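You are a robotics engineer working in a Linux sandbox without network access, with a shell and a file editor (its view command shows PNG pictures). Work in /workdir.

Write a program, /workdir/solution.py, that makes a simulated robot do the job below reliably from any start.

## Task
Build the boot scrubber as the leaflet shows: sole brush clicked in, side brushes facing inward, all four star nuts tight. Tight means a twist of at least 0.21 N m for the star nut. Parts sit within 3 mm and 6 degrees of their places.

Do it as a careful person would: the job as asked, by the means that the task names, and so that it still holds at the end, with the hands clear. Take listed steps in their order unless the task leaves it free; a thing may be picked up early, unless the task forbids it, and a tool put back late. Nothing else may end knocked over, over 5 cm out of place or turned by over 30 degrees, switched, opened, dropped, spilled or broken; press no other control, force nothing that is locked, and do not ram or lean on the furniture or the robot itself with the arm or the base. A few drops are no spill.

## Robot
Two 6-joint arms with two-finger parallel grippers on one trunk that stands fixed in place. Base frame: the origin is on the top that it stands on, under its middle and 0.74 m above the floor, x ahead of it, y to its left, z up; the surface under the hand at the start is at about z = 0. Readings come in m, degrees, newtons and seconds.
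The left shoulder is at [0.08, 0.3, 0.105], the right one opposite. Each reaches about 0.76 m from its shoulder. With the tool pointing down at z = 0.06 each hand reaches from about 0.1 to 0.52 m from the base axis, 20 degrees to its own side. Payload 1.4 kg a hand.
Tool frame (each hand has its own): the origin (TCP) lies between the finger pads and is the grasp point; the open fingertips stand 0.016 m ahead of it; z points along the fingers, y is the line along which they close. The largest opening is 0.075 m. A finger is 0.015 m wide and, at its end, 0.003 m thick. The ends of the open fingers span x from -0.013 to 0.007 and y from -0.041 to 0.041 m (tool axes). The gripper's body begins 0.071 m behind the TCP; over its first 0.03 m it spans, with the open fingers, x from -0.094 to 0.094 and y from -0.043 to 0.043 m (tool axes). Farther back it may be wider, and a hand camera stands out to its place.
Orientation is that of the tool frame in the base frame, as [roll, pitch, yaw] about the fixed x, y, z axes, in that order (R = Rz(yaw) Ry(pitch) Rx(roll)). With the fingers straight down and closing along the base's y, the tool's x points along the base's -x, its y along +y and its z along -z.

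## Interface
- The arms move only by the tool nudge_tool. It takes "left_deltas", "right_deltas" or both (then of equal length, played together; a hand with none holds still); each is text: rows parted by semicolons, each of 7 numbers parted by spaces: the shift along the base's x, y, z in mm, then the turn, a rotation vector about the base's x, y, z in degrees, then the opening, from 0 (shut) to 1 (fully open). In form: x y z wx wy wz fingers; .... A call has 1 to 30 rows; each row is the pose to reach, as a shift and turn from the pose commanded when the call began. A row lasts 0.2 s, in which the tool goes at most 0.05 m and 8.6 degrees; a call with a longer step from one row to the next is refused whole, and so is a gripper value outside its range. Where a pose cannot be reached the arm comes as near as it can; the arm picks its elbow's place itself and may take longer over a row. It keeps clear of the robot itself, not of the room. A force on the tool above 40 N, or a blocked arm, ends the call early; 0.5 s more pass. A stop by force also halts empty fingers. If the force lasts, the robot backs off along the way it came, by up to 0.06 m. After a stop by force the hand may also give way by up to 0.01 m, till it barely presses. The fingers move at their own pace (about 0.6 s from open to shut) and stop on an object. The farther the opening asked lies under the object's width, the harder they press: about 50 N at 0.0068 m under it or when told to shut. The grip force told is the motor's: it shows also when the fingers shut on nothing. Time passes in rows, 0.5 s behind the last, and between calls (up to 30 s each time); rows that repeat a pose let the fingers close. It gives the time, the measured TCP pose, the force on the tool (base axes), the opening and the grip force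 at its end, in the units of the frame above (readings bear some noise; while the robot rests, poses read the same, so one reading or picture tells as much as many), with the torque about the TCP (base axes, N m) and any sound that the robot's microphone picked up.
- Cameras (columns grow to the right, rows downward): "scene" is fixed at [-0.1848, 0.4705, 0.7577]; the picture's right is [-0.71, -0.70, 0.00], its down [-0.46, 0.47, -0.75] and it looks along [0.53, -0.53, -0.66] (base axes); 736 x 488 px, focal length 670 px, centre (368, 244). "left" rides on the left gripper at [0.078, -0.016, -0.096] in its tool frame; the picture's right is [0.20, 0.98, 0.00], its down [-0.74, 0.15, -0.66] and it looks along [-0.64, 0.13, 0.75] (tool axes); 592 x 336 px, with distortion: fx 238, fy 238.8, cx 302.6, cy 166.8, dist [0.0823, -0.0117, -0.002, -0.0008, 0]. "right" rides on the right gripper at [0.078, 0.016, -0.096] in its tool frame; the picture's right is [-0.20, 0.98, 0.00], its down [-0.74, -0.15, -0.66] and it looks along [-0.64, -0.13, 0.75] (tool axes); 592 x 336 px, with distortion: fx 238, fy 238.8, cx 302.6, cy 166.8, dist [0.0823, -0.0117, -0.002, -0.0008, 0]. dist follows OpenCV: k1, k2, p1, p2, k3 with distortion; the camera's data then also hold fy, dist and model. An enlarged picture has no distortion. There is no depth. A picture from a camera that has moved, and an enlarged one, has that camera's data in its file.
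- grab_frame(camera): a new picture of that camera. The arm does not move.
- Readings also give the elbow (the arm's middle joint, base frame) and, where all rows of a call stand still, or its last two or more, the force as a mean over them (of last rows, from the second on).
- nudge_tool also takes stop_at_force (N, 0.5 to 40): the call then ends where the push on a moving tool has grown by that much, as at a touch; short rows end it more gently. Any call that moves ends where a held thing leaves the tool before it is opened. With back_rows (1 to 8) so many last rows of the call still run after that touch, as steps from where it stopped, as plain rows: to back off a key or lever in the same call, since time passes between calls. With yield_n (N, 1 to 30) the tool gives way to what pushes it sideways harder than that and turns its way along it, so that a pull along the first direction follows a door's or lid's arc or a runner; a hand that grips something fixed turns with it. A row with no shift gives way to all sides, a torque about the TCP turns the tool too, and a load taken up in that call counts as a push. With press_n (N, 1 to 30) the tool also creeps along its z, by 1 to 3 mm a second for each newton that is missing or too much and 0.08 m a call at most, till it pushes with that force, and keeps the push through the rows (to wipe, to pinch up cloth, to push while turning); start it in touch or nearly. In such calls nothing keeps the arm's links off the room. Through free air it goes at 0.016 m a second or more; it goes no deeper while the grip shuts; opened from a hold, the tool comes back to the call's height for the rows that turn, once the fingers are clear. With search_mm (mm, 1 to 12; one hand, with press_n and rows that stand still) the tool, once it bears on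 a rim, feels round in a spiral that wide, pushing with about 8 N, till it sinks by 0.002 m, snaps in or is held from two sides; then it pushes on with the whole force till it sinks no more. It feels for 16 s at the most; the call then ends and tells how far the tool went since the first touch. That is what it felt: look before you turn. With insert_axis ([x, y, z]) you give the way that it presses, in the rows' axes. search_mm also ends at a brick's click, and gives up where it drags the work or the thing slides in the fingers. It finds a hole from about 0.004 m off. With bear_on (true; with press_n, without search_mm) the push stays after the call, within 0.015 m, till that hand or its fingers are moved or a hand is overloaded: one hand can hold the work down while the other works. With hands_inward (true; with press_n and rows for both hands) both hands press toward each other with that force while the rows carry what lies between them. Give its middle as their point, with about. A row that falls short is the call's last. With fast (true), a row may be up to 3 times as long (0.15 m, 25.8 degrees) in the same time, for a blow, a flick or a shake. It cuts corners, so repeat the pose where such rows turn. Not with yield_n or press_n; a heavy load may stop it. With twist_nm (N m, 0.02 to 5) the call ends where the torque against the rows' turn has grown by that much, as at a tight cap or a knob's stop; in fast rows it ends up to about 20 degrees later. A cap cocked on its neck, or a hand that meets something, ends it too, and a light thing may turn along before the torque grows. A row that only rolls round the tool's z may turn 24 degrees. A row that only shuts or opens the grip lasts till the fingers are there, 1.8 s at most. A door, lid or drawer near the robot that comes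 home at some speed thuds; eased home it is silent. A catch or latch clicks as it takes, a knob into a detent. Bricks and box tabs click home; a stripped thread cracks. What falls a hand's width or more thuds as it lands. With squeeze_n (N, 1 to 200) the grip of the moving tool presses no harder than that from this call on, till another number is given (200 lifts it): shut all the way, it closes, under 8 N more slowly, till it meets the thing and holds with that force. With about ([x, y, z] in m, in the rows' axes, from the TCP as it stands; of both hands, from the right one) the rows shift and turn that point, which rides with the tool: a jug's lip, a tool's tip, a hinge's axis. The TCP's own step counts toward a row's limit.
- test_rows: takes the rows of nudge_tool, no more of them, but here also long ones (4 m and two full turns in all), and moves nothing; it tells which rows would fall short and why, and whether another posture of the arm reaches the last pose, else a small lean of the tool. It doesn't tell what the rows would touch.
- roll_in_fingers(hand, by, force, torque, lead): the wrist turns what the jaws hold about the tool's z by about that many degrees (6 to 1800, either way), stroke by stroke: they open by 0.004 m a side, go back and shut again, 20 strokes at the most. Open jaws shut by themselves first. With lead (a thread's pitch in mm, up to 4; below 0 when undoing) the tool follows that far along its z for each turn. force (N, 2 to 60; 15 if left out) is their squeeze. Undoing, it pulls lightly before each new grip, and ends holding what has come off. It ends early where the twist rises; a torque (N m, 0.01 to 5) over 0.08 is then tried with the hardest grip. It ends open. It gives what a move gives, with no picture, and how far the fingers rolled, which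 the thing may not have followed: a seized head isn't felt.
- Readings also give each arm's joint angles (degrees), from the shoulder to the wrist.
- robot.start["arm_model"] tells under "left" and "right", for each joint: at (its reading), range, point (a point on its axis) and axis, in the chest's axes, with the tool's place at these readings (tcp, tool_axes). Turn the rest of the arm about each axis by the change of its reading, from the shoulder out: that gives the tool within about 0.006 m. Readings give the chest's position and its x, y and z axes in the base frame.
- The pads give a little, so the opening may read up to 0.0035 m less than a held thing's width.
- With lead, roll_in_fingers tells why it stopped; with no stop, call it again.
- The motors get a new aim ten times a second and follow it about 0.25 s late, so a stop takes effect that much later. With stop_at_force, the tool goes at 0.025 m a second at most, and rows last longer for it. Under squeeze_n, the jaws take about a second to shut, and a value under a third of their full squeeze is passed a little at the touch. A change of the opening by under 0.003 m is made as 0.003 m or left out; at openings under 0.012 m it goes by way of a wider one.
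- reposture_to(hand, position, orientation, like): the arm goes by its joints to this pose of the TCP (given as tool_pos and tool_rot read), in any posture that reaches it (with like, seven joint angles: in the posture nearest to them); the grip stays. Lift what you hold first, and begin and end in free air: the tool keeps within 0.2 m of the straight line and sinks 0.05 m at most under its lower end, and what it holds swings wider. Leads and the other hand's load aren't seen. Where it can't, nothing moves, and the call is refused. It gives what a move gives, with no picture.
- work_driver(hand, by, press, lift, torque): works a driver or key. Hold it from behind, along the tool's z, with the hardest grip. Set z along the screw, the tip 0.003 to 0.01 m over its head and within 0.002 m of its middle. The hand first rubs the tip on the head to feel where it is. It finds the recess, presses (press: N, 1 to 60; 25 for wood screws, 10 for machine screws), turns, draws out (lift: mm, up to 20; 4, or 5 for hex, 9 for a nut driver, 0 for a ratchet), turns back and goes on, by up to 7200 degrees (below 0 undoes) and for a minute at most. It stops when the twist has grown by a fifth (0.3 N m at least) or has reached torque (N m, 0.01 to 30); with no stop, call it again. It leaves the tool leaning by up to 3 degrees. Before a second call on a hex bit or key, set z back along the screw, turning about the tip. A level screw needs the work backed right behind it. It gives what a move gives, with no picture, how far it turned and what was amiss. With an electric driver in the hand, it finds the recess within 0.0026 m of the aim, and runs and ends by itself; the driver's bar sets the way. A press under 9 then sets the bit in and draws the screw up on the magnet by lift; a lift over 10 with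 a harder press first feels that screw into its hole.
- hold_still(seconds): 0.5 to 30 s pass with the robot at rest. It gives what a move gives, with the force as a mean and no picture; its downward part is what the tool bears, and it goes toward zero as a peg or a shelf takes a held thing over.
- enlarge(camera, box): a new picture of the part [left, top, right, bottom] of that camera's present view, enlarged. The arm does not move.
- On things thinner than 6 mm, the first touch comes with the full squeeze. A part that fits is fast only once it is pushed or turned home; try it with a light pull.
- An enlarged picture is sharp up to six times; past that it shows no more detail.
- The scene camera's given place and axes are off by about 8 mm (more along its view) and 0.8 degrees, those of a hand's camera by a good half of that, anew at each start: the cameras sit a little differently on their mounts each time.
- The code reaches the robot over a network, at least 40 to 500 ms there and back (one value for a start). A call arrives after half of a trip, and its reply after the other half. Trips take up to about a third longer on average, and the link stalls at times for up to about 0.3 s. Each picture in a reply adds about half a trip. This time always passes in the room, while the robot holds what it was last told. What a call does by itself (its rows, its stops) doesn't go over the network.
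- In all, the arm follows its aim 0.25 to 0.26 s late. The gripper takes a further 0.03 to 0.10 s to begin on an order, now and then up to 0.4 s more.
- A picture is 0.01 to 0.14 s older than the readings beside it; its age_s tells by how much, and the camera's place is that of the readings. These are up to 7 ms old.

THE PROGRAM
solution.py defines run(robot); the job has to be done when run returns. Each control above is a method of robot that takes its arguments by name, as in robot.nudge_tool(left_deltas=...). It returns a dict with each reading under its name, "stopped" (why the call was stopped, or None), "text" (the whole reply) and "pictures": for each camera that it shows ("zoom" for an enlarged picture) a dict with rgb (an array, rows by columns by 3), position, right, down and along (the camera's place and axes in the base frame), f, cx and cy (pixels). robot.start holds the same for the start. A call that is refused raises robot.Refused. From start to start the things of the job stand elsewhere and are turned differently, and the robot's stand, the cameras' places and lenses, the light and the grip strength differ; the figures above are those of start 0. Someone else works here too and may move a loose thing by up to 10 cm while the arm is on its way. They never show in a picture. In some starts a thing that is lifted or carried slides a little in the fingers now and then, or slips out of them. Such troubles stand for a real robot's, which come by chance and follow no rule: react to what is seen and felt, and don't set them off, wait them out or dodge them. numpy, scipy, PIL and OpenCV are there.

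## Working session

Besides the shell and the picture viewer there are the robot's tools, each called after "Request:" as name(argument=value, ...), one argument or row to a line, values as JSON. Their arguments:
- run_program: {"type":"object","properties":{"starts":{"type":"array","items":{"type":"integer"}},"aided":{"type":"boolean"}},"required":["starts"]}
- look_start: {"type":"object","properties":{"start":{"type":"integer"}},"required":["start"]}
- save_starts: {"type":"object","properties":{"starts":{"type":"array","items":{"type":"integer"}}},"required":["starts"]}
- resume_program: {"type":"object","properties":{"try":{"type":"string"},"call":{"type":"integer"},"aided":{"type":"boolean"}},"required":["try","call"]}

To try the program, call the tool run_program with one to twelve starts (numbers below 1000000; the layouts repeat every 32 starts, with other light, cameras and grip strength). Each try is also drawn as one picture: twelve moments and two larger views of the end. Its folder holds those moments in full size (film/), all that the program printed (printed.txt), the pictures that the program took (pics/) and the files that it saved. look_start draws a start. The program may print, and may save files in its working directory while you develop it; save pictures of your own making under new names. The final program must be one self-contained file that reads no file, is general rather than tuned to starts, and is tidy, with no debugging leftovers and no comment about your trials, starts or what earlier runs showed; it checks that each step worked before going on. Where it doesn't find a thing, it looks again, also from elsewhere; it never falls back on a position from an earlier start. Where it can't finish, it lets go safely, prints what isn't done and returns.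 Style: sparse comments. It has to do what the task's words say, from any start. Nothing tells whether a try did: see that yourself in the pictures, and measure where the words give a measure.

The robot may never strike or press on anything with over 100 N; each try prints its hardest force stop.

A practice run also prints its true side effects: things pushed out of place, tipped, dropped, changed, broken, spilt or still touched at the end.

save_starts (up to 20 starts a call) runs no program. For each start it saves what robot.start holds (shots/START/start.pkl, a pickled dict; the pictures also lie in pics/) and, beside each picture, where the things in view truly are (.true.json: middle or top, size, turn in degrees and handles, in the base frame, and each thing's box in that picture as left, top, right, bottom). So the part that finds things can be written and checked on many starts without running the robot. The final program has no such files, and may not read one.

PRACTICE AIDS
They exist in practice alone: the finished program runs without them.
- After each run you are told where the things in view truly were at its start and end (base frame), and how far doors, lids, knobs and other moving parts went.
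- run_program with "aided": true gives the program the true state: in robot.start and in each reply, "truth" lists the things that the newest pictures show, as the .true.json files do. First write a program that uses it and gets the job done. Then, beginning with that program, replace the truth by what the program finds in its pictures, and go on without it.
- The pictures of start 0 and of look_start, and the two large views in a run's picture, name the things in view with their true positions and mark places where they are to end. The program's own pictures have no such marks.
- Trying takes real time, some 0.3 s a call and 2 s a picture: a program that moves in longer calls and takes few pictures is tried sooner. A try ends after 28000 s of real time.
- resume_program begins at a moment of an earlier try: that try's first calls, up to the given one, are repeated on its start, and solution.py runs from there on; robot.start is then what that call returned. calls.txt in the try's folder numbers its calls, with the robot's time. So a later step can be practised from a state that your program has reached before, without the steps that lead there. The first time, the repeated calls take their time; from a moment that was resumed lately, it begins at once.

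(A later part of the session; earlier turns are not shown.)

```bash
cd /workdir && cat src/c_parts.py src/d_cal.py
```

```text
# ---------------------------------------------------------------- the parts (mm)

PLATE, STUD_TOP, MID_Y, SLOT_Y = 15.0, 115.0, 14.5, -93.5
STUDS = [(a * 96.0, MID_Y + b * 62.0) for a in (-1, 1) for b in (-1, 1)]


def frame_shape():
    s = Shape(4).prism(rounded(124.45, 112.0, 17.7), PLATE - 10.6, PLATE, GREEN, foot=0.5)
    for at in STUDS:
        s.prism(ring(3.9, 24, at), PLATE, STUD_TOP - 1.3, METAL, top=0, foot=0)
        s.prism(ring(2.9, 12, at), STUD_TOP - 1.3, STUD_TOP - 0.3, METAL, side=0, foot=0)
    for a in (-1, 1):
        for b in (-1, 1):
            s.prism(rect(a * 27.6, a * 31, MID_Y + b * 50, MID_Y + b * 80.7), PLATE, PLATE + 4.8, GREEN, .5, .5, .5)
            s.prism(rect(a * 65, a * 80.5, SLOT_Y + b * 3, SLOT_Y + b * 8.9), PLATE, PLATE + 24, GREEN, .6, .6, .6)
        s.prism(rect(-27.6, 27.6, MID_Y + a * 80.7, MID_Y + a * 84.2), PLATE, PLATE + 4.8, GREEN, .5, .5, .5)
        s.prism(rect(a * 80.5, a * 87.8, SLOT_Y - 8.9, SLOT_Y + 8.9), PLATE, PLATE + 24, GREEN, .6, .6, .6)
    return s.done()


def sole_shape():
    s = Shape().prism(rect(-27, 27, -80, 80), 0, 17.5, WOOD)
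    return s.prism(rect(-23, 23, -60, 60), 17.5, 46, DARK, 0, 0, 0, shrink=-1.5).done()


def side_shape():
    s = Shape().prism(rect(-26, -2, -88, 88), 0, 44, WOOD).prism(rect(-2, 26, -80, 80), 3, 41, WOOD, 0, 0, 0)
    for y in (-62, 62):
        s.bore((-14, y), 4.8, 44).bore((-14, y), 4.8, 0, -1)
    return s.done()


def stand_shape(bar):
    s = Shape().prism(rect(-65, 65, -30, 30), 0, 8.5, WOOD)
    if bar:
        s.prism(rect(-80, 80, -2.5, 2.5), 8.5, 53.5, METAL, foot=0)
    for a in (-1, 1):
        for b in (-1, 1):
            s.prism(rect(a * 40, a * 60, b * 3.6, b * 16), 8.5, 24.5, WOOD)
    return s.done()


def nut_shape():
    a = np.arange(56) * 2 * np.pi / 56
    star = ring(13.67 + 1.76 * np.cos(7 * a) + 0.27 * np.cos(14 * a), 56)
    s = Shape(1.5).prism(star, 5.5, 17.5, DARK, shrink=2.5).prism(ring(9.2, 24), 0, 5.5, DARK, top=0)
    return s.bore((0, 0), 4.1, 17.5).done()


def board_shape():
    s = Shape(5).prism(rect(-210, 210, -27.5, 27.5), 0, 8.5, WOOD)
    for k in range(8):
        s.prism(ring(3.45, 12, ((k - 3.5) * 50, 0)), 8.5, 19.5, WOOD)
    return s.done()


def leaflet_shape():
    s = Shape(8).solid([[x, y, z] for x in (-210, 210) for y, z in ((0, 0), (193, 0), (134, 265))], 2)
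    face = np.array([[-210, 0, 0], [210, 0, 0], [210, 134, 265], [-210, 134, 265]])
    for a, b in zip(face, np.roll(face, -1, 0)):
        s.edge(a, b, unit([0, -265, 134]), np.zeros(3), 0, METAL, 1)
    return s.done()


SHAPES = {
    "frame": frame_shape(),
    "sole brush": sole_shape(),
    "scraper bar": Shape().prism(rect(-80, 80, -2.5, 2.5), 0, 45, METAL).done(),
    "sleeve": Shape(1.5).prism(ring(9.0), 0, 38, METAL).bore((0, 0), 4.4, 38).bore((0, 0), 4.4, 0, -1).done(),
    "side brush": side_shape(),
    "nut": nut_shape(),
    "stand": stand_shape(False),
    "stand and bar": stand_shape(True),
    "board": board_shape(),
    "leaflet": leaflet_shape(),
    "wall": Shape().prism(rect(-1500, 1500, 0, 300), 0, 1500, WOOD, 0, 0, 0).done(),
}


def fixtures(guard):
    """The robot's own mounts and its camera pole; guard is the room that it keeps round them."""
    s = Shape().prism(ring(48 + guard / 3, 12), 0, 35 + guard / 3, METAL, 0, 0, 0)
    s.solid([[x + dx, y, z] for x, y in ring(30 + guard * 0.7, 8) for dx, z in ((0, 30), (-160, 543))])
    for y in (-300, 300):
        s.prism(ring(50 + guard, 12, (60, y)), 0, 150 + guard, METAL, 0, 0, 0)
        s.prism(rect(20, 100, y - 100, y + 100), 0, 8, METAL, 0, 0, 0)
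    return s.done()


def finger_shape(side):
    """One finger in the tool's frame when shut, a little larger than life."""
    cuts = ((18, -14, 7, 4), (-46, -60, 7, 29), (-70, -95, 7, 29))
    return Shape().solid([[x, side * y, z] for z, x0, x1, t in cuts for x in (x0, x1) for y in (0, t)], -1).done()


def finger_outline():
    """The outlines of the open fingers, as their camera sees them."""
    line = np.array([[7.29, 18.87, -42], [7.14, 7.27, -14], [6.84, 4.74, 1], [6.81, 2.1, 15],
                     [4, 0, 13.73], [-3.99, 0, 13.61], [-15.19, -0.14, 1], [-39.08, 1.38, -26]]) + [0, 37.45, 0]
    s = Shape(1.5).solid(np.eye(4)[:, :3])
    for points in (line, line[::-1] * [1, -1, 1]):
        for k in (0, 1, 2, 4, 5, 6):
            s.edge(points[k], points[k + 1], np.array([0.6, 0, -0.8]), np.zeros(3), 0, HOLE, 1)
    return s.done()


def finger_balls():
    balls = []
    for z in (12, 7, 1, -6, -14, -23, -33, -44, -56):
        r = max(np.interp(-z, [-15, -1, 14, 42, 48], [3, 5, 8, 20, 27]) / 2, 2.5)
        back = np.interp(-z, [-14, -1, 26, 39, 49], [-5, -16, -44, -66, -95])
        balls += [[x, r - 0.5, z, r] for x in np.linspace(back + r, 7 - r, int((7 - back) / (1.6 * r)) + 1)]
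    return np.array(balls) / 1000


def filled(shape):
    """Balls that roughly fill a shape's bounding box."""
    size = shape.high - shape.low
    r = min(size.min() / 2, 0.009)
    axes = [np.linspace(a + r, b - r, int((b - a - 2 * r) / 0.016) + 2) for a, b in zip(shape.low, shape.high)]
    P = np.unique(np.stack(np.meshgrid(*axes), -1).reshape(-1, 3).round(5), axis=0)
    return np.c_[P, np.full(len(P), r)]


FIXTURES, GUARDED = fixtures(0), fixtures(20)
LIMB = Shape().prism(ring(45, 6), -45, 310, METAL, 0, 0, 0).done()
FINGERS = {side: finger_shape(side) for side in (-1, 1)}
FINGER_BALLS, FINGER_OUTLINE = finger_balls(), finger_outline()
PALM = Shape().prism(rect(-95, 8, -60, 60), -190, -60, DARK, 0, 0, 0).done()
PALM_BALLS = np.array([[x, y, -80, 19] for x in (-76, -45, -14) for y in (-36, -12, 12, 36)]
                      + [[-44, 0, z, r] for z, r in ((-112, 34), (-145, 38), (-175, 42))]
                      + [[x, 0, -120 + (x + 14) * 0.26, 10] for x in (0, 18, 36, 54)]) / 1000
BALLS = {kind: filled(shape) for kind, shape in SHAPES.items() if kind not in ("wall", "leaflet", "frame")}


class Thing:
    def __init__(self, kind, T):
        self.kind, self.shape, self.T = kind, SHAPES[kind], T
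        self.goal, self.seat, self.place = None, None, None
        self.turned, self.tight = 0.0, False

    def middle(self):
        return apply(self.T, self.shape.middle)


def mm(x, y, z, turn=0.0):
    return pose(rz(turn * DEG), np.array([x, y, z]) / 1000)


def grips(heading, leans, best, height, along=0, pad=0):
    """Tool poses on a part, each with a cost; height is that of the lowest fingertip."""
    out = []
    for lean in np.radians(leans):
        z = height + 14.5 * np.cos(lean) + max(7 * np.sin(lean), -7 * np.sin(lean))
        at = rz(heading * DEG) @ [-along - pad * np.sin(lean), 0, z] / 1000
        out.append((pose(tool_down(heading * DEG, lean), at), abs(lean / DEG - best) / 25))
    return out


def turns(n):
    return [pose(rz(2 * np.pi * k / n)) for k in range(n)]


GRIPS = {
    "sole brush": grips(90, range(-20, 41, 10), 10, 3, 21),
    "scraper bar": grips(0, range(-20, 46, 10), 15, 17, 21),
    "sleeve": grips(0, range(-20, 51, 10), 20, 14),
    "side brush": sum((grips(a, range(-30, 41, 10), 10, 11) for a in (90, -90)), []),
    "nut": grips(0, (-20, -10, 0, 5, 10, 15, 20, 25, 30, 35, 40, 45), 10, 4, 1.5, 10),
}
ALIKE = {"sole brush": turns(2), "scraper bar": turns(2), "sleeve": turns(18), "side brush": turns(1), "nut": turns(14)}
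FLIPS = {"sleeve": pose(rx(np.pi), [0, 0, 0.038]), "side brush": pose(rx(np.pi), [0, 0, 0.044])}
ROUND = ("sleeve", "nut")
WEIGHT = {"sole brush": 1.7, "scraper bar": 2.8, "sleeve": 0.3, "side brush": 1.8, "nut": 0.2}
SEATS = {
    "sole brush": [mm(0, MID_Y, PLATE)],
    "scraper bar": [mm(0, SLOT_Y, PLATE)],
    "sleeve": [mm(x, y, PLATE) for x, y in STUDS],
    "side brush": [mm(-82, MID_Y, PLATE + 38), mm(82, MID_Y, PLATE + 38, 180)],
    "nut": [mm(x, y, PLATE + 82) for x, y in STUDS],
}
ENTRY = {"sole brush": 0.0048, "scraper bar": 0.024, "sleeve": 0.1, "side brush": 0.062, "nut": 0.018}
LIFTS = {"sleeve": (0, 0.015, 0.03), "nut": (0.008,)}


# ---------------------------------------------------------------- calibration

PLAY = np.radians([-0.13, -0.04, 0, -0.03, -0.07, -0.07])
SLOP = np.radians([0.06, 0.04, 0.04, 0.07, 0.07, 0.07])


def adjoint(T):
    R, (x, y, z) = T[:3, :3], T[:3, 3]
    return np.block([[R, np.array([[0, -z, y], [z, 0, -x], [-y, x, 0]]) @ R], [np.zeros((3, 3)), R]])


def levers(q):
    fore = FORE * np.cos(q[1] + q[2] - np.pi / 2 - FORE_TILT)
    return np.array([0.264 * np.sin(q[1]) + 0.75 * fore, fore])


class Calibration:
    """The errors of the cameras and arms, from sightings of landmarks.

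    Each arm has joint offsets (6), a base shift (3), a camera mount error (6), sag (2) and a base tilt (2).
    Each landmark has a place (x, y, yaw), known by its index in x; the frame's is 0.
    """

    SLOT = {"scene": 3, "left": 9, "right": 28}

    def __init__(self, start):
        self.scene = View(start["pictures"]["scene"], 1).T
        self.mount = {h: inv(read_pose(start, h)) @ View(start["pictures"][h], 1).T for h in HANDS}
        arm = np.r_[np.radians([0.8, 0.8, 0.8, 4, 1.5, 4]), [0.011] * 3, 0.0025, 0.0025, 0.006, [0.3 * DEG] * 3,
                    0.012, 0.017, [0.25 * DEG] * 2]
        self.cov = np.diag(np.r_[0.05, 0.05, 0.2, 0.006, 0.006, 0.012, [0.6 * DEG] * 3, arm, arm] ** 2)
        self.x = np.r_[np.zeros(9), np.tile(np.r_[np.zeros(15), 0.017, 0.03, 0, -0.85 * DEG], 2)]
        self.sightings = []
        self.settle()

    def settle(self):
        """Folds the sightings so far into the prior."""
        self.mean, self.prior, self.sightings = self.x.copy(), np.linalg.inv(self.cov), []

    def new_landmark(self, place):
        self.x = np.r_[self.x, place[:2, 3], yaw_of(place)]
        self.mean = np.r_[self.mean, self.x[-3:]]
        self.cov = block_diag(self.cov, np.diag([0.008, 0.008, 0.03]) ** 2)
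        self.prior = block_diag(self.prior, np.diag([2500, 2500, 100]))
        return len(self.x) - 3

    def loosen(self, spread, place=None):
        """Allows for the frame having shifted."""
        if place is not None:
            self.x[:3] = *place[:2, 3], yaw_of(place)
        self.cov[:3, :3] += np.diag([spread, spread, spread * 8]) ** 2
        self.settle()

    def sight_fingers(self, hand, views):
        """Finds how a hand's camera sits, from its pictures of the open fingers."""
        k = slice(self.SLOT[hand] + 9, self.SLOT[hand] + 15)
        A = adjoint(self.mount[hand])
        for view in views:
            view.T, view.hides = self.mount[hand], []
        fit = best_fit([A[:, 2] * d for d in np.arange(-3, 4) * 0.006], views, FINGER_OUTLINE, np.eye(4),
                       A @ self.cov[k, k] @ A.T, [0.008, 0.005, 0.003, 0.002, 0.001, 0.001, 0.001])
        if fit.support > 0.5:
            self.mount[hand] = inv(fit.T) @ self.mount[hand]
            self.cov[k, k] = np.diag(np.r_[0.0002, 0.0002, 0.0006, [0.08 * DEG] * 3] ** 2)
            self.settle()
        return fit

    def place(self, mark=0):
        return pose(rz(self.x[mark + 2]), [*self.x[mark:mark + 2], 0])

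    def errors(self, hand):
        return self.x[self.SLOT[hand]:][:19]

    def true_joints(self, hand, q):
        p = self.errors(hand)
        return q + p[:6] + np.r_[0, p[15:17] * levers(q), 0, 0, 0]

    def base(self, hand):
        p = self.errors(hand)
        R = rx(p[17]) @ ry(p[18])
        return pose(R, BASE[hand] - R @ BASE[hand] + p[6:9])

    def chain(self, hand, q):
        """The true tool pose, joint points and joint axes at these readings."""
        B, (T, points, axes) = self.base(hand), chain(hand, self.true_joints(hand, q))
        return B @ T, apply(B, points), axes @ B[:3, :3].T

    def tool(self, hand, q):
        return self.base(hand) @ fk(hand, self.true_joints(hand, q))

    def joints(self, hand, T):
        """The readings at which the tool truly is at T."""
        q = ik(hand, inv(self.base(hand)) @ T)
        return None if q is None else 2 * q - self.true_joints(hand, q)

    def eye(self, hand):
        return self.mount[hand] @ twist(self.errors(hand)[9:15])

    def camera(self, name, q=None):
        """A camera's pose, how it moves with the parameters, and its unexplained spread (twists in the room)."""
        J, k = np.zeros((6, len(self.x))), self.SLOT[name]
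        if name == "scene":
            C = self.scene @ twist(self.x[3:9])
            J[:, 3:9] = adjoint(C)
            return C, J, np.zeros((6, 6))
        T, points, axes = self.chain(name, q)
        C, joints = T @ self.eye(name), np.c_[np.cross(points, axes), axes].T
        foot = adjoint(pose(None, points[0]))
        J[:, k:k + 19] = np.c_[joints, foot[:, :3], adjoint(C), joints[:, 1:3] * levers(q), foot[:, 3:5]]
        return C, J, joints * SLOP ** 2 @ joints.T

    def expected(self, name, q, mark=0):
        """A landmark's pose in a camera, how it moves with the parameters and its unexplained spread."""
        C, J, slop = self.camera(name, q)
        F = self.place(mark)
        A = adjoint(inv(F))
        J = -A @ J
        J[:2, mark:mark + 2], J[5, mark + 2] = F[:2, :2].T, 1
        rough = [0.0007] * 3 + [0.012, 0.012, 0.003] if mark else [0.00015] * 3 + [0.0007] * 3
        return inv(C) @ F, J, A @ slop @ A.T + np.diag(rough) ** 2

    def spread(self, name, q, mark=0):
        _, J, noise = self.expected(name, q, mark)
        return J @ self.cov @ J.T + noise

    def add(self, name, q, M, info, mark=0):
        self.sightings.append((name, q, mark, M, np.linalg.inv(info + np.eye(6) * 25)))
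        for softness in (400, 100, 25):
            H, g = self.prior.copy(), self.prior @ (self.x - self.mean)
            for name, q, mark, M, cov in self.sightings:
                expected, J, noise = self.expected(name, q, mark)
                r, W = untwist(inv(M) @ expected), np.linalg.inv(cov + noise)
                if softness < 400 or M is not self.sightings[-1][3]:
                    W = W / (1 + r @ W @ r / softness)
                H += J.T @ W @ J
                g += J.T @ W @ r
            self.cov = np.linalg.inv(H)
            self.x = self.x - self.cov @ g
```

```bash
cd /workdir && cat src/e_arm.py src/f_cell.py
```

```text
# ---------------------------------------------------------------- moving an arm

STIFFNESS = np.array([80.0, 80, 80, 10, 10, 10])
FRICTION = np.radians([0.25, 0.55, 0.45, 0.45, 0.55, 0.3])
SHAKE = np.radians([0.6, 1, -1, 1, 1, 0.7])
OPEN = 0.075


class Failed(Exception):
    """A step did not work out."""


class Arm:
    """One arm. Its q are joint readings, its poses are true poses in the room."""

    def __init__(self, robot, hand, cal, heard):
        self.robot, self.hand, self.cal, self.heard = robot, hand, cal, heard
        self.side = 1 if hand == "left" else -1
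        self.held, self.in_hand = None, None
        self.read(robot.start)
        self.resync()
        self.opening = min(self.width, OPEN)

    def read(self, reply):
        self.reply, self.reading = reply, read_pose(reply, self.hand)
        self.q = ik(self.hand, self.reading)
        self.width = reply[self.hand + "_gripper_width"]
        self.force = np.array(reply[self.hand + "_ft_force"])
        self.heard.append(reply.get("heard", ""))
        return reply

    def resync(self):
        """Takes the measured pose for the commanded one."""
        self.aim = self.q.copy()
        self.sent = fk(self.hand, self.aim + self.lean_into(self.aim))

    def tool(self):
        return self.cal.tool(self.hand, self.q)

    def sighted(self):
        """The readings with the joints' play taken into account."""
        return self.q + PLAY * np.tanh((ik(self.hand, self.sent) - self.lean_into(self.aim) - self.q) / 0.004)

    def aimed(self):
        return self.cal.tool(self.hand, self.aim)

    def joints(self, T):
        q = self.cal.joints(self.hand, T)
        if margin(q) < -1:
            raise Failed("the %s arm can't reach there" % self.hand)
        return q

    def lean_into(self, q, force=(0, 0, 0), torque=(0, 0, 0), at=(0, 0, 0)):
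        """How far past q to command, so as to bear the load and exert this force (at a point of the tool)."""
        T, points, axes = chain(self.hand, q)
        moment = np.cross(apply(T, at) - points, force) + torque
        if self.held is not None:
            middle = apply(T @ self.in_hand, self.held.shape.middle)
            moment = moment + np.cross(middle - points, UP * WEIGHT[self.held.kind])
        return (moment * axes).sum(1) / STIFFNESS

    def play(self, aims, extra=0.0, **options):
        """Runs through joint aims, one a row; extra is added to the commands."""
        poses = [self.sent]
        for q, more in zip(aims, np.broadcast_to(extra, (len(aims), 6))):
            A, B = poses[-1], fk(self.hand, np.clip(q + self.lean_into(q) + more, Q_LOW, Q_HIGH))
            d, a = apart(A, B)
            n = int(max(d / 0.048, a / (8.3 * DEG))) + 1
            poses += [between(A, B, (k + 1) / n) for k in range(n)]
        for k in range(1, len(poses), 30):
            R, p = self.sent[:3, :3], self.sent[:3, 3]
            text = ";".join(" ".join("%.3f" % v for v in [*(T[:3, 3] - p) * 1000, *rotvec(T[:3, :3] @ R.T) / DEG, self.opening / OPEN])
                            for T in poses[k:k + 30])
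            try:
                reply = self.read(self.robot.nudge_tool(**{self.hand + "_deltas": text}, **options))
            except self.robot.Refused as why:
                self.resync()
                raise Failed(str(why))
            self.sent = poses[k:k + 30][-1]
            trouble = reply["stopped"] or next((key for key in reply if "out of reach" in key), None)
            if trouble:
                self.resync()
                raise Failed(trouble)
        self.aim = np.array(aims[-1])

    def sweep(self, path):
        """Follows straight lines in joint space."""
        step = 0.03 if self.held else 0.04
        aims, q0 = [], self.aim
        for q1 in path:
            n = 1
            while True:
                leg = q0 + (q1 - q0) * np.linspace(0, 1, n + 1)[:, None]
                poses = [fk(self.hand, q) for q in leg]
                longest = max(max(d / step, a / (7 * DEG)) for d, a in map(apart, poses, poses[1:]))
                if longest <= 1:
                    break
                n = int(n * longest) + 1
            aims += list(leg[1:])
            q0 = q1
        self.play([(self.aim + aims[0]) / 2] + aims + aims[-1:])
        if np.abs(self.q - self.aim).max() > 3 * DEG:
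            self.resync()
            raise Failed("the %s arm didn't get there" % self.hand)

    def line(self, T, step):
        A = self.aimed()
        d, a = apart(A, T)
        n = int(max(d / step, a / (step * 5))) + 1
        return np.array([self.joints(between(A, T, u)) for u in np.linspace(0, 1, n + 1)[1:]])

    def glide(self, T, step=0.004, **options):
        """Goes straight to T, leading each joint by its friction."""
        aims = self.line(T, step)
        lead = FRICTION * np.tanh((aims[-1] - self.aim) / (0.4 * DEG))
        self.play([*aims, aims[-1], aims[-1]], [lead] * (len(aims) + 1) + [lead * 0.5], **options)

    def settle(self, T, within=0.0012):
        """Shakes the joints free of their friction, so that the tool comes to rest at T."""
        q = self.joints(T)
        size = np.r_[np.linspace(1.5, 0.4, 12) * (-1) ** np.arange(12), 0]
        for _ in range(3):
            lead = list(self.line(T, 0.012)) if np.abs(q - self.aim).max() > DEG else []
            self.play(lead + [q] * 13, np.r_[np.zeros(len(lead)), size][:, None] * SHAKE)
            d, a = apart(self.tool(), T)
            if np.linalg.norm((self.tool() - T)[:3, 3] * [1, 1, 0.5]) < within and a < 0.5 * DEG:
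                return
            trust = 1 if d > 0.003 else 0.5
            self.sent = fk(self.hand, ik(self.hand, self.sent) + trust * (self.q - q))

    def push(self, T, force):
        """Bears down at T with this force."""
        q = self.joints(T)
        self.play([q] * 5, [self.lean_into(q, -UP * max(force - less, 0)) for less in (3, 1.5, 0, 0, 0)])

    def wiggle(self, T, first, last):
        """Feels round T in a level spiral."""
        turn = [r * rz(k * np.pi / 3)[:, 0] for k, r in enumerate(np.linspace(first, last, 18))]
        self.play([self.joints(shifted(T, d)) for d in [*turn, 0]])

    def follow(self, poses, force=0, **options):
        """Runs through tool poses, one a row, bearing down with this force."""
        aims = np.array([self.joints(T) for T in [*poses, poses[-1]]])
        lead = FRICTION * np.tanh(np.diff([self.aim, *aims], axis=0) / (0.3 * DEG))
        self.play(aims, lead + [self.lean_into(q, -UP * force) for q in aims], **options)

    def screw(self, poses, torque):
        """Turns what is gripped through these poses; gives how far it went and whether the torque stopped it."""
        start, stalled = self.tool(), False
        try:
            self.follow(poses[1:], 2, twist_nm=torque)
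        except Failed as why:
            if "twist" not in str(why) and "torque" not in str(why):
                raise
            stalled = True
        return (0.5 - yaw_of(self.tool() @ inv(start))) % (2 * np.pi) - 0.5, stalled

    def unwind(self, poses):
        """Goes back to the first of these poses, by way of the others."""
        here = int(np.argmin([apart(self.aimed(), T)[1] for T in poses]))
        self.follow(poses[here::-1])

    def grip(self, opening, **options):
        self.opening = float(np.clip(opening, 0, OPEN))
        self.read(self.robot.nudge_tool(**{self.hand + "_deltas": "0 0 0 0 0 0 %.3f" % (self.opening / OPEN)}, **options))

    def balls(self, q, opening=None, held=True):
        """Balls (middles, radii) that cover the arm and what it holds."""
        T, points, _ = self.cal.chain(self.hand, q)
        half = (self.width if opening is None else opening) / 2
        finger = FINGER_BALLS + [0, half, 0, 0]
        local = [finger, finger * [1, -1, 1, 1], PALM_BALLS, [[0.078, -0.016 * self.side, -0.096, 0.021]]]
        if held and self.held is not None:
            own = BALLS[self.held.kind]
            local.append(np.c_[apply(self.in_hand, own[:, :3]), own[:, 3]])
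        local = np.vstack(local)
        u = np.linspace(0, 1, 6)[:, None]
        links = np.vstack([points[3] + (points[2] - points[3]) * u, points[2] + (points[1] - points[2]) * u[1:4]])
        return np.vstack([apply(T, local[:, :3]), links]), np.r_[local[:, 3], [0.045] * 9]

    def shapes(self, q, width):
        """The arm's solids with their poses."""
        T, points, _ = self.cal.chain(self.hand, q)
        out = [(PALM, T)] + [(FINGERS[s], T @ pose(None, [0, s * width / 2, 0])) for s in (-1, 1)]
        for a, b in (points[1:3], points[2:4]):
            out.append((LIMB, pose(rz(np.arctan2(*(b - a)[1::-1])) @ ry(np.arccos(unit(b - a)[2])), a)))
        return out


# ---------------------------------------------------------------- the work cell

class Cell:
    """What is known of the room, with looking and free moves."""

    def __init__(self, robot):
        self.robot = robot
        self.cal = Calibration(robot.start)
        self.heard = []
        self.arms = {h: Arm(robot, h, self.cal, self.heard) for h in HANDS}
        self.gains = {name: grey_balance(pic["rgb"]) for name, pic in robot.start["pictures"].items()}
        self.lens = {name: View(pic, self.gains[name]) for name, pic in robot.start["pictures"].items()}
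        self.frame, self.things = Thing("frame", np.eye(4)), []
        self.rng = np.random.default_rng(1)
        self.leash = 0.33
        self.views, self.mishaps, self.acting = [], [], None

    def other(self, arm):
        return self.arms[HANDS[arm.hand == "left"]]

    def standing(self, skip=()):
        held = [arm.held for arm in self.arms.values()]
        return [t for t in [self.frame] + self.things if t not in held and t not in skip]

    def solids(self, skip=()):
        return [(t.shape, t.T) for t in self.standing(skip)]

    def clearance(self, arm, q, opening=None, held=True, skip=(), more=(), within=0.02):
        P, r = arm.balls(q, opening, held)
        outward = np.linalg.norm(P[:, :2] - BASE[arm.hand][:2], axis=1) + r
        least = min((P[:, 2] - r + 0.006 * (r < 0.003)).min(), GUARDED.gap(P[:-3], r[:-3], within), self.leash + within - outward.max())
        low, high = (P - r[:, None]).min(0) - within, (P + r[:, None]).max(0) + within
        for t in [*self.standing(skip), *more]:
            middle = t.middle()
            if np.linalg.norm(middle - np.clip(middle, low, high)) < np.linalg.norm(t.shape.high - t.shape.middle):
                least = min(least, t.shape.gap(apply(inv(t.T), P), r, within))
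        return least

    def arm_gap(self, arm, q):
        other = self.other(arm)
        (P, r), (Q, s) = arm.balls(q), other.balls(other.aim)
        P, r, Q, s = P[r > 0.009], r[r > 0.009], Q[s > 0.009], s[s > 0.009]
        return (np.linalg.norm(P[:, None] - Q, axis=2) - r[:, None] - s).min() - 0.03

    def hub(self, arm, heading, roll, radius=0.3, height=0.21):
        """Joints for a drawn-in pose above everything on the table."""
        p = BASE[arm.hand] * [1, 1, 0] + rz(heading) @ [radius, 0, height]
        q = ik(arm.hand, pose(tool_down(heading, (0.3 + 2 * (height - 0.15) + max(radius - 0.35, 0) * 1.5)), p))
        return np.r_[q[:5], roll]

    def raised(self, arm, q, by):
        T = shifted(arm.cal.tool(arm.hand, q), UP * by)
        for lean in (0, 0.15, 0.3, 0.45, 0.6):
            up = arm.cal.joints(arm.hand, pose(rz(q[0]) @ ry(-lean) @ rz(-q[0]) @ T[:3, :3], T[:3, 3]))
            if margin(up) > 1:
                return up
        return q

    def route(self, arm, goal, room):
        ends = [(fk(arm.hand, q), min(self.clearance(arm, q, within=room), self.arm_gap(arm, q))) for q in (arm.aim, goal)]
        known = {}

        def free(a, b):
            key = (a.tobytes(), b.tobytes())
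            if key not in known:
                n = int(np.abs(b - a) @ [0.5, 0.45, 0.4, 0.25, 0.2, 0.1] / 0.02) + 2
                known[key] = all(clear(a + (b - a) * u) for u in self.rng.permutation(n)[:, None] / n + 1 / n)
            return known[key]

        def clear(q):
            T = fk(arm.hand, q)
            need = min(room, *(gap - 0.002 + 0.12 * apart(T, E)[0] for E, gap in ends))
            return self.clearance(arm, q, within=room) >= need and self.arm_gap(arm, q) >= need

        def vias(q):
            return [q] + [self.raised(arm, q, by) for by in (0.04, 0.08, 0.14)]

        paths = [[a, b, goal] for a in vias(arm.aim) for b in vias(goal)]
        for size in ((0.38, 0.2), (0.3, 0.21), (0.24, 0.22), (0.28, 0.3)):
            hubs = [self.hub(arm, q[0], q[5], *size) for q in (arm.aim, goal)]
            paths += [[a, *hubs, b, goal] for a in vias(arm.aim) for b in vias(goal)]
        paths.sort(key=lambda path: np.abs(np.diff([arm.aim] + path, axis=0)).max(1).sum())
        for path in paths:
            legs = [(a, b) for a, b in zip([arm.aim] + path, path) if np.abs(a - b).max() > 1e-9]
            if all(free(a, b) for a, b in legs):
                return [b for _, b in legs]
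        return None

    def travel(self, arm, goal, room=0.018):
        """Moves through free air to joints or to a tool pose."""
        goal = arm.joints(goal) if goal.ndim == 2 else goal
        path = self.route(arm, goal, room)
        if path is None and not self.parked(self.other(arm)):
            self.park(self.other(arm))
            path = self.route(arm, goal, room)
        if path is None:
            path = self.route(arm, goal, room / 3)
        if path is None:
            raise Failed("no free way for the %s arm" % arm.hand)
        if path:
            arm.sweep(path)

    def rest(self, arm):
        return self.hub(arm, arm.side * 1.15, 0, 0.24, 0.22)

    def parked(self, arm):
        return np.abs(arm.aim - self.rest(arm)).max() < 0.02

    def park(self, arm):
        path = self.route(arm, self.rest(arm), 0.018) or self.route(arm, self.rest(arm), 0.006)
        if path:
            arm.sweep(path)

    def look(self, name, points=None, box=None):
        """A picture with the calibrated pose; enlarged to a box, or so as to show the given points."""
        arm, lens = self.arms.get(name), self.lens[name]
        if points is not None:
            lens.T = self.cal.camera(name, arm and arm.q)[0]
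            uv = np.clip(lens.project(points), 0, lens.size)
            size = np.clip(max(np.ptp(uv, axis=0) / lens.size), 1 / 6, 1) * lens.size
            low = np.clip((uv.min(0) + uv.max(0) - size) / 2, 0, lens.size - size)
            box = *low, *(low + size)
        if box is None:
            reply = self.robot.grab_frame(camera=name)
        else:
            reply = self.robot.enlarge(camera=name, box=[int(v) for v in box])
        self.heard.append(reply.get("heard", ""))
        view = View(next(iter(reply["pictures"].values())), self.gains[name])
        view.name, view.q = name, arm and arm.sighted()
        view.arms = {h: (a.q, a.width) for h, a in self.arms.items()}
        self.place_view(view)
        self.expose(view)
        return view

    def expose(self, view):
        """Scales a picture so that the bare table always looks equally bright."""
        uv = np.stack(np.meshgrid(*[np.linspace(5, n - 6, 24) for n in view.size]), -1).reshape(-1, 2)
        P, colour = view.on_plane(uv, 0), sample(view.rgb, uv) * view.gains
        bare = (np.ptp(colour, axis=1) < 0.12 * colour.mean(1)) & (colour.mean(1) > 70) & (np.abs(P[:, :2] - [0.35, 0]) < [0.35, 0.6]).all(1)
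        bare[bare] = ~hidden(view, P[bare], view.hides + self.solids())
        if bare.sum() > 20:
            view.gains = view.gains * np.float32(160 / np.median(colour[bare]))

    def place_view(self, view):
        view.T = self.cal.camera(view.name, view.q)[0]
        view.hides = [(FIXTURES, np.eye(4))] + [s for h, state in view.arms.items() for s in self.arms[h].shapes(*state)]
        if view.name in HANDS:
            view.tool = self.cal.tool(view.name, view.q)

    def in_the_way(self, view, but):
        hides = [(t.shape, t.T) for t in self.standing([but]) if t.kind != "wall"]
        arm = self.arms.get(view.name)
        if arm and arm.held not in (None, but):
            hides.append((arm.held.shape, view.tool @ arm.in_hand))
        return hides

    def sight_landmark(self, view, thing, mark, need):
        """Fits a landmark in a view and learns from it; gives its pose as this view has it, or None."""
        cov = self.cal.spread(view.name, view.q, mark)
        sd = np.sqrt(np.diag(cov))
        start = np.clip(2.5 * (sd[:3].max() + 0.12 * sd[3:].max()), 0.004, 0.035)
        reaches = [r for r in (0.035, 0.025, 0.018, 0.012, 0.008, 0.005, 0.003) if r < start * 1.3] + [0.002, 0.001, 0.001]
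        args = [view], thing.shape, self.cal.place(mark), cov, reaches, self.in_the_way(view, thing)
        fit = Fit(*args)
        if fit.support < 0.55 and start > 0.004 and fit.count > 100:
            size, axes = np.linalg.eigh(cov[:3, :3])
            steps = cov[:, :3] @ axes[:, 1:] / np.sqrt(size[1:])
            fit = max(fit, best_fit(np.vstack([ring(1.2, 6), ring(2.4, 8)]) @ steps.T, *args), key=lambda f: f.support)
        if fit.support < need:
            return None
        M = inv(view.T) @ fit.T
        measured = fit.T @ twist(np.linalg.solve(fit.info + 25 * np.eye(6), np.linalg.solve(cov, fit.x)))
        self.cal.add(view.name, view.q, inv(view.T) @ measured, fit.info, mark)
        thing.T = self.cal.place(mark)
        self.place_view(view)
        return view.T @ M

    def sight_frame(self, view, need=0.45):
        seen = self.sight_landmark(view, self.frame, 0, need)
        self.place_frame()
        return seen

    def place_frame(self):
        self.frame.T = self.cal.place()
        for thing in self.things:
            if thing.seat is not None:
                thing.T = self.frame.T @ thing.place

    def sight_fingers(self, arm):
        return self.cal.sight_fingers(arm.hand, [View(self.robot.start["pictures"][arm.hand], self.gains[arm.hand]), self.look(arm.hand)])

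    def viewpoints(self, arm, count, headings, good=lambda C: True):
        """Random joint poses above everything on the table, with their camera poses."""
        out = []
        for _ in range(8000):
            draw = self.rng.uniform
            q = self.hub(arm, draw(*headings), draw(-1.8, 1.8), draw(0.18, min(self.leash - 0.05, 0.48)), draw(0.17, 0.24))
            q[3:5] += draw(-0.4, 0.4), draw(-0.6, 0.6)
            if margin(q) < 3:
                continue
            T = self.cal.tool(arm.hand, q)
            C = T @ self.cal.eye(arm.hand)
            if T[2, 3] > 0.17 and good(C) and self.clearance(arm, q, within=0.04) > 0.035 and self.arm_gap(arm, q) > 0.03:
                out.append((q, C))
                if len(out) == count:
                    break
        return out

    def calibrate(self, arm, wanted):
        """Shows the frame to a hand's camera from the poses that tell most about the arm."""
        middle = apply(self.frame.T, [0, 0, 0.02])

        def shows(C):
            x, y, z = apply(inv(C), middle)
            return z > 0.15 and abs(x / z) < 0.5 and -0.45 < y / z < -0.1

        def gain(q):
            M, J, noise = self.cal.expected(arm.hand, q)
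            blur = np.diag([0.001] * 3 + [0.006] * 3) ** 2 * np.linalg.norm(M[:3, 3]) ** 2 + noise
            return np.linalg.slogdet(np.eye(6) + np.linalg.solve(blur, J @ self.cal.cov @ J.T))[1] - 0.8 * np.abs(q - arm.aim).max()

        heading = bearing(arm.hand, middle)
        poses, good = [q for q, _ in self.viewpoints(arm, 60, (heading - 0.7, heading + 0.7), shows)], 0
        for _ in range(min(wanted + 4, len(poses))):
            if good < wanted and self.visit(arm, poses.pop(int(np.argmax([gain(q) for q in poses])))):
                view = self.views[-1]
                corners = apply(self.frame.T, self.frame.shape.corners)
                if good and max(np.ptp(view.project(corners), axis=0) / view.size) < 0.6:
                    view = self.look(arm.hand, np.vstack([corners + 0.012, corners - 0.012]))
                good += self.sight_frame(view) is not None
        return good

    def visit(self, arm, q):
        """Goes there and keeps a picture."""
        try:
            self.travel(arm, q, 0.03)
        except Failed:
            return False
        self.views.append(self.look(arm.hand))
        return True
```

```bash
cd /workdir && cat src/g_survey.py
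```

```text
# ---------------------------------------------------------------- finding things

CELL = 0.003
GRID = np.stack(np.meshgrid(np.arange(300) * CELL, np.arange(-260, 260) * CELL, indexing="ij"), -1)


def level(z, every=1):
    xy = GRID[every // 2::every, every // 2::every]
    return np.dstack([xy, np.full(xy.shape[:2], z)])


def sightliness(view, points, hides=(), enough=700):
    """How well a view shows these points, from 0 to 1."""
    P = points.reshape(-1, 3)
    Pc = apply(inv(view.T), P)
    ok = (Pc[:, 2] > 0.03) & view.inside(view.pixels(Pc))
    ok[ok] = ~hidden(view, P[ok], [*view.hides, *hides])
    far = np.linalg.norm(Pc, axis=1)
    worth = np.minimum(view.f[0] / far / enough, 1) ** 2 * ramp((view.T[2, 3] - P[:, 2]) / far, 0.2, 0.6)
    return (ok * worth).reshape(points.shape[:-1])


def plan_view(views, z, feature, hides=()):
    """The mean of a picture feature over the plane at height z, and how well each place is seen."""
    total, weight = np.zeros((2, *GRID.shape[:2]), np.float32)
    for view in views:
        w = cv2.resize(sightliness(view, level(z, 4), hides), GRID.shape[1::-1])
        total += w * feature(view, view.project(level(z)))
        weight += w
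    return total / (weight + 1e-6), weight


def greenness(view, uv):
    return sample(view.maps()[1][..., GREEN], uv)


def darkness(view, uv):
    return cv2.blur(sample(view.maps()[1][..., DARK], uv), (3, 3))


def woodiness(view, uv):
    return sample(view.maps()[1][..., WOOD] + view.maps()[1][..., DARK], uv)


def boredness(view, uv):
    """How much each place looks like a dark hole in a bright ring."""
    light = sample(view.maps()[0], uv).sum(2)
    rim = cv2.erode(light, np.uint8([[0, 1, 1, 1, 0], [1, 0, 0, 0, 1], [1, 0, 0, 0, 1], [1, 0, 0, 0, 1], [0, 1, 1, 1, 0]]))
    return cv2.GaussianBlur(cv2.dilate(ramp((rim - light) / (rim + 60), 0.04, 0.3), np.ones((5, 5))), (0, 0), 1)


def peaks(score, count, spacing, floor):
    score = score.copy()
    for _ in range(count):
        i, j = np.unravel_index(score.argmax(), score.shape)
        if score[i, j] < floor:
            return
        cv2.circle(score, (int(j), int(i)), int(spacing / CELL), -1, -1)
        yield i, j


def rectangles(plan, half, count, floor=0.1):
    """The poses at which a rectangle covers most of a plan view and leaves its rim bare."""
    n = int(np.hypot(*half) / CELL) + 6
    xy = np.stack(np.meshgrid(*[np.arange(-n, n + 1) * CELL] * 2, indexing="ij"), -1)
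    yaws, scores = np.arange(0, np.pi, np.pi / 60), []
    for yaw in yaws:
        out = (np.abs(xy @ rz(yaw)[:2, :2]) - half).max(2)
        inner, rim = out < 0, (out > 0.003) & (out < 0.015)
        scores.append(cv2.filter2D(plan.astype(np.float32), -1, inner / inner.sum() - rim / rim.sum()))
    best = np.argmax(scores, 0)
    return [pose(rz(yaws[best[at]]), [*GRID[at], 0]) for at in peaks(np.max(scores, 0), count, 0.5 * max(half), floor)]


def around(point, size):
    return point + np.vstack([np.eye(3), -np.eye(3)]) * size


def resting(kind, R, at):
    """A part's pose with this rotation, its middle over a point and its lowest corner at that point's height."""
    shape = SHAPES[kind]
    return pose(R, [*(at[:2] - (R @ shape.middle)[:2]), at[2] - (shape.corners @ R[2]).min()])


def rests(kind, at, tilts):
    """The poses in which a small part can lie at a point."""
    spins = (0, 17, 34) if kind == "nut" else (0,)
    return [resting(kind, rz(yaw * DEG) @ ry(-tilt * DEG), at) for tilt in tilts
            for yaw in (range(0, 360 if kind == "nut" else 180, 30) if tilt % 180 else spins)]


def spread_about(T, middle, sizes):
    """A spread, given in the room's axes about a thing's middle, in the thing's own frame."""
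    A = adjoint(inv(T) @ pose(None, apply(T, middle)))
    return A @ np.diag(np.square(sizes)) @ A.T


def footprint(thing, P, grow=0.0):
    """Which points lie in a thing's box, as seen from above."""
    turn = rz(np.arctan2(*thing.T[1::-1, np.abs(thing.T[2, :2]).argmin()]))
    corners, Q = (apply(thing.T, thing.shape.corners) @ turn)[:, :2], (P @ turn)[..., :2]
    return ((Q > corners.min(0) - grow) & (Q < corners.max(0) + grow)).all(-1)


LARGE = {
    "board": (woodiness, 0.008, (0.21, 0.0275), 0.45),
    "side brush": (woodiness, 0.025, (0.026, 0.088), 0.62),
    "sole brush": (darkness, 0.032, (0.023, 0.06), 0.45),
    "stand": (woodiness, 0.008, (0.065, 0.03), 0.35),
}
TILTS = {"sleeve": (0, 90), "nut": (0, 44, 90, 180)}
COUNT = {"board": 1, "side brush": 2, "sole brush": 1, "stand": 1, "scraper bar": 1, "nut": 4, "sleeve": 4}


class Survey(Cell):
    def best_views(self, point, count, skip=()):
        solids = self.solids(skip)
        worth = [sightliness(view, around(point, 0.012), solids, 1500).mean() for view in self.views]
        views = [self.views[k] for k in np.argsort(worth)[::-1] if worth[k] > 0.01]
        scene = [view for view in views if view.name == "scene"]
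        return [view for view in views if view not in scene[1:]][:count]

    def judge(self, kind, poses, views, sizes, reaches, skip=()):
        """The pose that the views bear out best, after fitting, as (support, pose)."""
        shape, hides, best = SHAPES[kind], self.solids(skip), (0.0, poses[0])
        for T in poses:
            fits = []
            for view in views:
                fits.append(Fit([view], shape, T, spread_about(T, shape.middle, sizes), reaches, hides))
                if len(fits) == 2 and np.mean([fit.support for fit in fits]) < best[0] - 0.15:
                    break
            support = np.array([fit.support for fit in fits])
            if fits and np.sort(support)[len(fits) // 4:].mean() > best[0]:
                weights = [fit.support ** 4 * np.linalg.inv(fit.cov + np.eye(6) * 0.001 ** 2) for fit in fits]
                x = np.linalg.solve(sum(weights), sum(W @ fit.x for W, fit in zip(weights, fits)))
                best = np.sort(support)[len(fits) // 4:].mean(), T @ twist(x)
        return best

    def all_of(self, kind):
        return [t for t in self.things if t.kind == kind]

    def missing(self, kind):
        return COUNT[kind] - len(self.all_of(kind))

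    def ground(self, xy):
        """The point under xy on which a small part would lie."""
        under = [t for t in self.standing() if t.kind in ("board", "frame") and footprint(t, np.r_[xy, 0], -0.002)]
        return np.r_[xy, {"board": 0.0085, "frame": PLATE / 1000}[under[0].kind] if under else 0]

    def vacant(self, grow):
        """Where on the grid something not yet known can be."""
        P = level(0)
        free = ramp(self.in_reach(P), 0, 0.1)
        for t in self.standing():
            free *= ~footprint(t, P, grow) | (t.kind in ("board", "frame") and grow > 0)
        mounts = (np.abs(np.abs(GRID) - [0.06, 0.3]) < [0.048, 0.11]).all(2)
        return free * ~mounts * (np.linalg.norm(GRID, axis=2) > 0.055 + grow)

    def judge_large(self, kind, poses, skip=()):
        views = self.best_views(apply(poses[0], SHAPES[kind].middle), 5, skip)
        return self.judge(kind, poses, views, [0.012, 0.012, 0.002, 0.01, 0.01, 0.06], [0.015, 0.01, 0.006, 0.003, 0.002, 0.001], skip)

    def find_large(self, kind):
        feature, z, half, need = LARGE[kind]
        plan, weight = plan_view(self.views, z, feature, self.solids())
        model = "stand and bar" if kind == "stand" and self.missing("scraper bar") else kind
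        self.adopt(kind, [self.judge_large(model, [T @ S for S in turns(2 if kind == "side brush" else 1)])
                          for T in rectangles(plan ** 3 * ramp(weight, 0, 0.2) * self.vacant(0), half, 8, 0.12)], need)

    def find_bar(self):
        for stand in self.all_of("stand"):
            self.adopt("scraper bar", [self.judge_large("scraper bar", [stand.T @ mm(0, 0, 8.5)])], 0.3)

    def taken(self, new):
        return any(t.shape.gap(apply(inv(t.T), new.middle()[None]), np.zeros(1)) < 0.005 for t in self.standing() if t.kind != "board")

    def adopt(self, kind, found, need):
        for support, T in sorted(found, key=lambda f: -f[0]):
            if support > need and self.missing(kind) and not self.taken(Thing(kind, T)):
                self.things.append(Thing(kind, T))

    def tie_views(self):
        """Refines the calibration all over the table, with the large things as landmarks."""
        marks = {t: self.cal.new_landmark(t.T) for t in self.things if t.kind in LARGE}
        shown = [(sightliness(view, apply(t.T, t.shape.corners[::2]) + UP * 0.002, self.solids([t])).mean(), view, t)
                 for view in self.views for t in marks]
        for worth, view, thing in sorted(shown, key=lambda s: -s[0]):
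            if worth > 0.15:
                self.place_view(view)
                self.sight_landmark(view, thing, marks[thing], 0.55)
        for thing, mark in [(self.frame, 0), *marks.items()]:
            thing.T = self.cal.place(mark)
        for view in self.views:
            self.place_view(view)
        self.cal.settle()

    def find_leaflet(self):
        """The leaflet stands behind the board, before the wall."""
        for board in self.all_of("board"):
            B = board.T @ pose(rz(np.pi * (board.T[:3, 1] @ board.T[:3, 3] < 0)))
            views = self.best_views(apply(B, [-0.14, 0.095, 0.02]), 6)
            support, T = self.judge("leaflet", [B @ mm(-x, 95, 0) for x in range(-20, 300, 35)], views,
                                    [0.02, 0.02, 0.002, 0.01, 0.01, 0.03], [0.03, 0.02, 0.012, 0.008, 0.004, 0.003])
            if support > 0.45:
                self.things += [Thing("leaflet", T), Thing("wall", T @ mm(0, 196, 0))]
                self.leash = 1.0

    def spots(self, z, feature, blur):
        """Where a small part may be, by a picture feature."""
        plan, weight = plan_view(self.views, z, feature, self.solids())
        plan *= weight / (weight + 0.3) * self.vacant(0.004 * blur)
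        plan = cv2.GaussianBlur(plan, (0, 0), blur) - cv2.GaussianBlur(plan, (0, 0), 9)
        return [self.ground(GRID[at]) for at in peaks(plan, 9, 0.02, 0.07)]

    def judge_small(self, kind, poses, views=None):
        views = views or self.best_views(apply(poses[0], SHAPES[kind].middle), 4)
        return self.judge(kind, poses, views, [0.007, 0.007, 0.002, 0.04, 0.04, 0.25], [0.009, 0.006, 0.003, 0.002, 0.001])

    def find_small(self, kind, plain):
        """Takes what plainly stands upright, then has a close look at the other likely places."""
        spots = self.spots(0.012, darkness, 2) if kind == "nut" else self.spots(0.04, boredness, 2)
        found = [self.judge_small(kind, rests(kind, at, [0])) for at in spots]
        self.adopt(kind, found, plain)
        if not self.missing(kind):
            return
        if kind == "nut":
            found = [self.judge_small(kind, rests(kind, at, TILTS[kind])) for at, f in zip(spots, found) if 0.25 < f[0] <= plain]
        else:
            for at in self.spots(0.009, boredness, 1):
                found.append(self.judge_small(kind, [resting(kind, rz(a) @ ry(np.pi / 2), at + 0.019 * rz(a)[:, 0])
                                                     for a in np.arange(12) * np.pi / 6]))
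        found = [f for f in found if f[0] > 0.45 and not self.taken(Thing(kind, f[1]))]
        for _, T in sorted(found, key=lambda f: -f[0])[:self.missing(kind) + 2]:
            if self.missing(kind) and not self.taken(Thing(kind, T)):
                middle = apply(T, SHAPES[kind].middle)
                views = self.close_looks(middle, 0.04)
                self.adopt(kind, [self.judge_small(kind, [T] + rests(kind, self.ground(middle[:2]), TILTS[kind]), views)], 0.55)

    def close_looks(self, point, size, skip=()):
        """Enlarged pictures of a spot, from the sides that show it best."""
        options, views, solids = [], [], self.solids(skip)
        for arm in self.arms.values():
            lens, heading = self.lens[arm.hand], bearing(arm.hand, point)
            for q, lens.T in self.viewpoints(arm, 40, (heading - 0.8, heading + 0.8)):
                lens.hides = arm.shapes(q, arm.width)[:3]
                options.append((sightliness(lens, around(point, size / 2), solids, 2000).mean(), unit(lens.T[:3, 3] - point), arm, q))
        while options and len(views) < 3:
            worth, side, arm, q = options.pop(int(np.argmax([option[0] for option in options])))
            if worth < 0.003:
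                break
            if self.visit(arm, q):
                views.append(self.look(arm.hand, around(point, size)))
                options = [(w * min(np.linalg.norm(s - side), 0.7), s, *rest) for w, s, *rest in options]
        return views

    def find_frame(self, view):
        plan, weight = plan_view([view], PLATE / 1000, greenness)
        places = rectangles(np.where(weight > 0.01, plan, 0.3), (0.122, 0.114), 1, 0.3)
        if not places:
            return False
        if view.name == "scene":
            view = self.look("scene", around(places[0][:3, 3], 0.17))
        spread = [0.02, 0.02, 0.012, 0.02, 0.02, 0.1] if view.name == "scene" else [0.03, 0.03, 0.03, 0.06, 0.06, 0.15]
        fits = [Fit([view], self.frame.shape, places[0] @ S, spread, [0.02, 0.012, 0.008, 0.005, 0.003, 0.002, 0.001, 0.001],
                    [(t.shape, places[0] @ S @ t.place) for t in self.things if t.seat is not None]) for S in turns(4)]
        second, best = sorted(fits, key=lambda fit: fit.support)[-2:]
        if best.support < max(0.4, second.support + 0.08):
            return False
        self.cal.loosen(0.05, best.T)
        self.cal.add(view.name, view.q, inv(view.T) @ best.T, best.info)
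        self.place_frame()
        return True

    def locate_frame(self):
        if self.find_frame(self.look("scene")):
            return
        for heading in (0.8, 0.3, 1.1, -0.1):
            for arm in self.arms.values():
                self.park(self.other(arm))
                if self.visit(arm, self.hub(arm, -arm.side * heading, 0, 0.24, 0.2)):
                    if self.find_frame(self.views[-1]) or self.find_frame(self.look("scene")):
                        return
        raise Failed("the frame isn't to be seen")

    def overview(self):
        """Keeps enlarged pictures of the scene camera's whole view."""
        self.views = [view for view in self.views if view.name != "scene"]
        for row in range(3):
            for column in range(3):
                box = (np.array([column, row, column, row]) * 0.3 + [0, 0, 0.4, 0.4]) * np.tile(self.lens["scene"].size, 2)
                self.lens["scene"].T = self.cal.camera("scene")[0]
                uv = self.lens["scene"].project(level(0, 10)[self.in_reach(level(0, 10)) > 0.2])
                if ((uv > box[:2]) & (uv < box[2:])).all(1).sum() > 25:
                    self.views.append(self.look("scene", box=box))

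    def in_reach(self, P):
        """How likely it is that a part lies at these points."""
        r = np.min([np.linalg.norm(P[..., :2] - BASE[h][:2], axis=-1) for h in HANDS], 0)
        return ramp(r, 0.82, 0.55) * ramp(r, 0.08, 0.12) * ramp(np.abs(P[..., 1]), 0.78, 0.55) * ramp(P[..., 0], 0, 0.12)

    def cover(self, arm, count, near=None):
        """Looks where the pictures so far show the least."""
        P, lens, solids = level(0.015, 8).reshape(-1, 3), self.lens[arm.hand], self.solids()
        wanted = self.in_reach(P) if near is None else np.exp(-((P - near)[:, :2] ** 2).sum(1) / 0.14 ** 2)
        enough = wanted.sum() * 0.002
        for t in self.standing():
            Q = apply(inv(t.T), P)
            wanted *= (np.maximum(t.shape.low - Q, Q - t.shape.high)[:, :2].max(1) > 0) | (t.kind == "board")
        wanted *= np.exp(-sum(sightliness(view, P, solids) for view in self.views))
        options = []
        for q, lens.T in self.viewpoints(arm, 80, sorted(np.array([-1.4, 1.2]) * arm.side)):
            lens.hides = arm.shapes(q, arm.width)[:3]
            options.append((q, sightliness(lens, P)))
        for _ in range(min(count, len(options))):
            q, seen = options.pop(int(np.argmax([seen @ wanted / (3 + np.abs(q - arm.aim).max()) for q, seen in options])))
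            if seen @ wanted > enough and self.visit(arm, q):
                wanted *= np.exp(-(seen + sightliness(self.views[-1], P, solids)) / 2)
        self.park(arm)

    def find_parts(self, plain=0.64):
        for kind in COUNT:
            if self.missing(kind) and kind in TILTS:
                self.find_small(kind, plain)
            elif self.missing(kind):
                self.find_large(kind) if kind in LARGE else self.find_bar()

    def survey(self):
        """Calibrates the arms and finds everything; they stay drawn in till the wall is known."""
        for arm in self.arms.values():
            arm.sweep([self.hub(arm, arm.q[0], 0, 0.24, 0.22)])
            self.park(arm)
            self.sight_fingers(arm)
        self.locate_frame()
        for _ in range(4):
            for arm in self.arms.values():
                self.calibrate(arm, 3)
                self.cover(arm, 3)
            self.sight_frame(self.look("scene", around(self.frame.T[:3, 3], 0.17)))
            self.overview()
            self.things = []
            self.find_large("board")
            self.find_leaflet()
            if self.all_of("wall"):
                break
        else:
            raise Failed("the leaflet and the wall behind it aren't to be seen")
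        for arm in self.arms.values():
            self.calibrate(arm, 4)
            self.cover(arm, 4)
        for kind in list(LARGE)[1:]:
            self.find_large(kind)
        self.tie_views()
        self.find_parts()

    def survey_again(self, near=None):
        """Looks anew, round a point or everywhere, and forgets what no longer is where it was."""
        for arm in self.arms.values():
            self.park(arm)
        self.views = []
        self.overview()
        for arm in self.arms.values():
            self.cover(arm, 6 if near is None else 4, near)
        for thing in [t for t in self.standing() if t.kind in COUNT and t.seat is None]:
            views = self.best_views(thing.middle(), 3, [thing])
            if len(views) == 3 and self.judge(thing.kind, [thing.T], views, [0.004] * 3 + [0.03] * 3, [0.006, 0.003, 0.002, 0.001], [thing])[0] < 0.35:
                self.things.remove(thing)
        self.find_parts(1.0)
```

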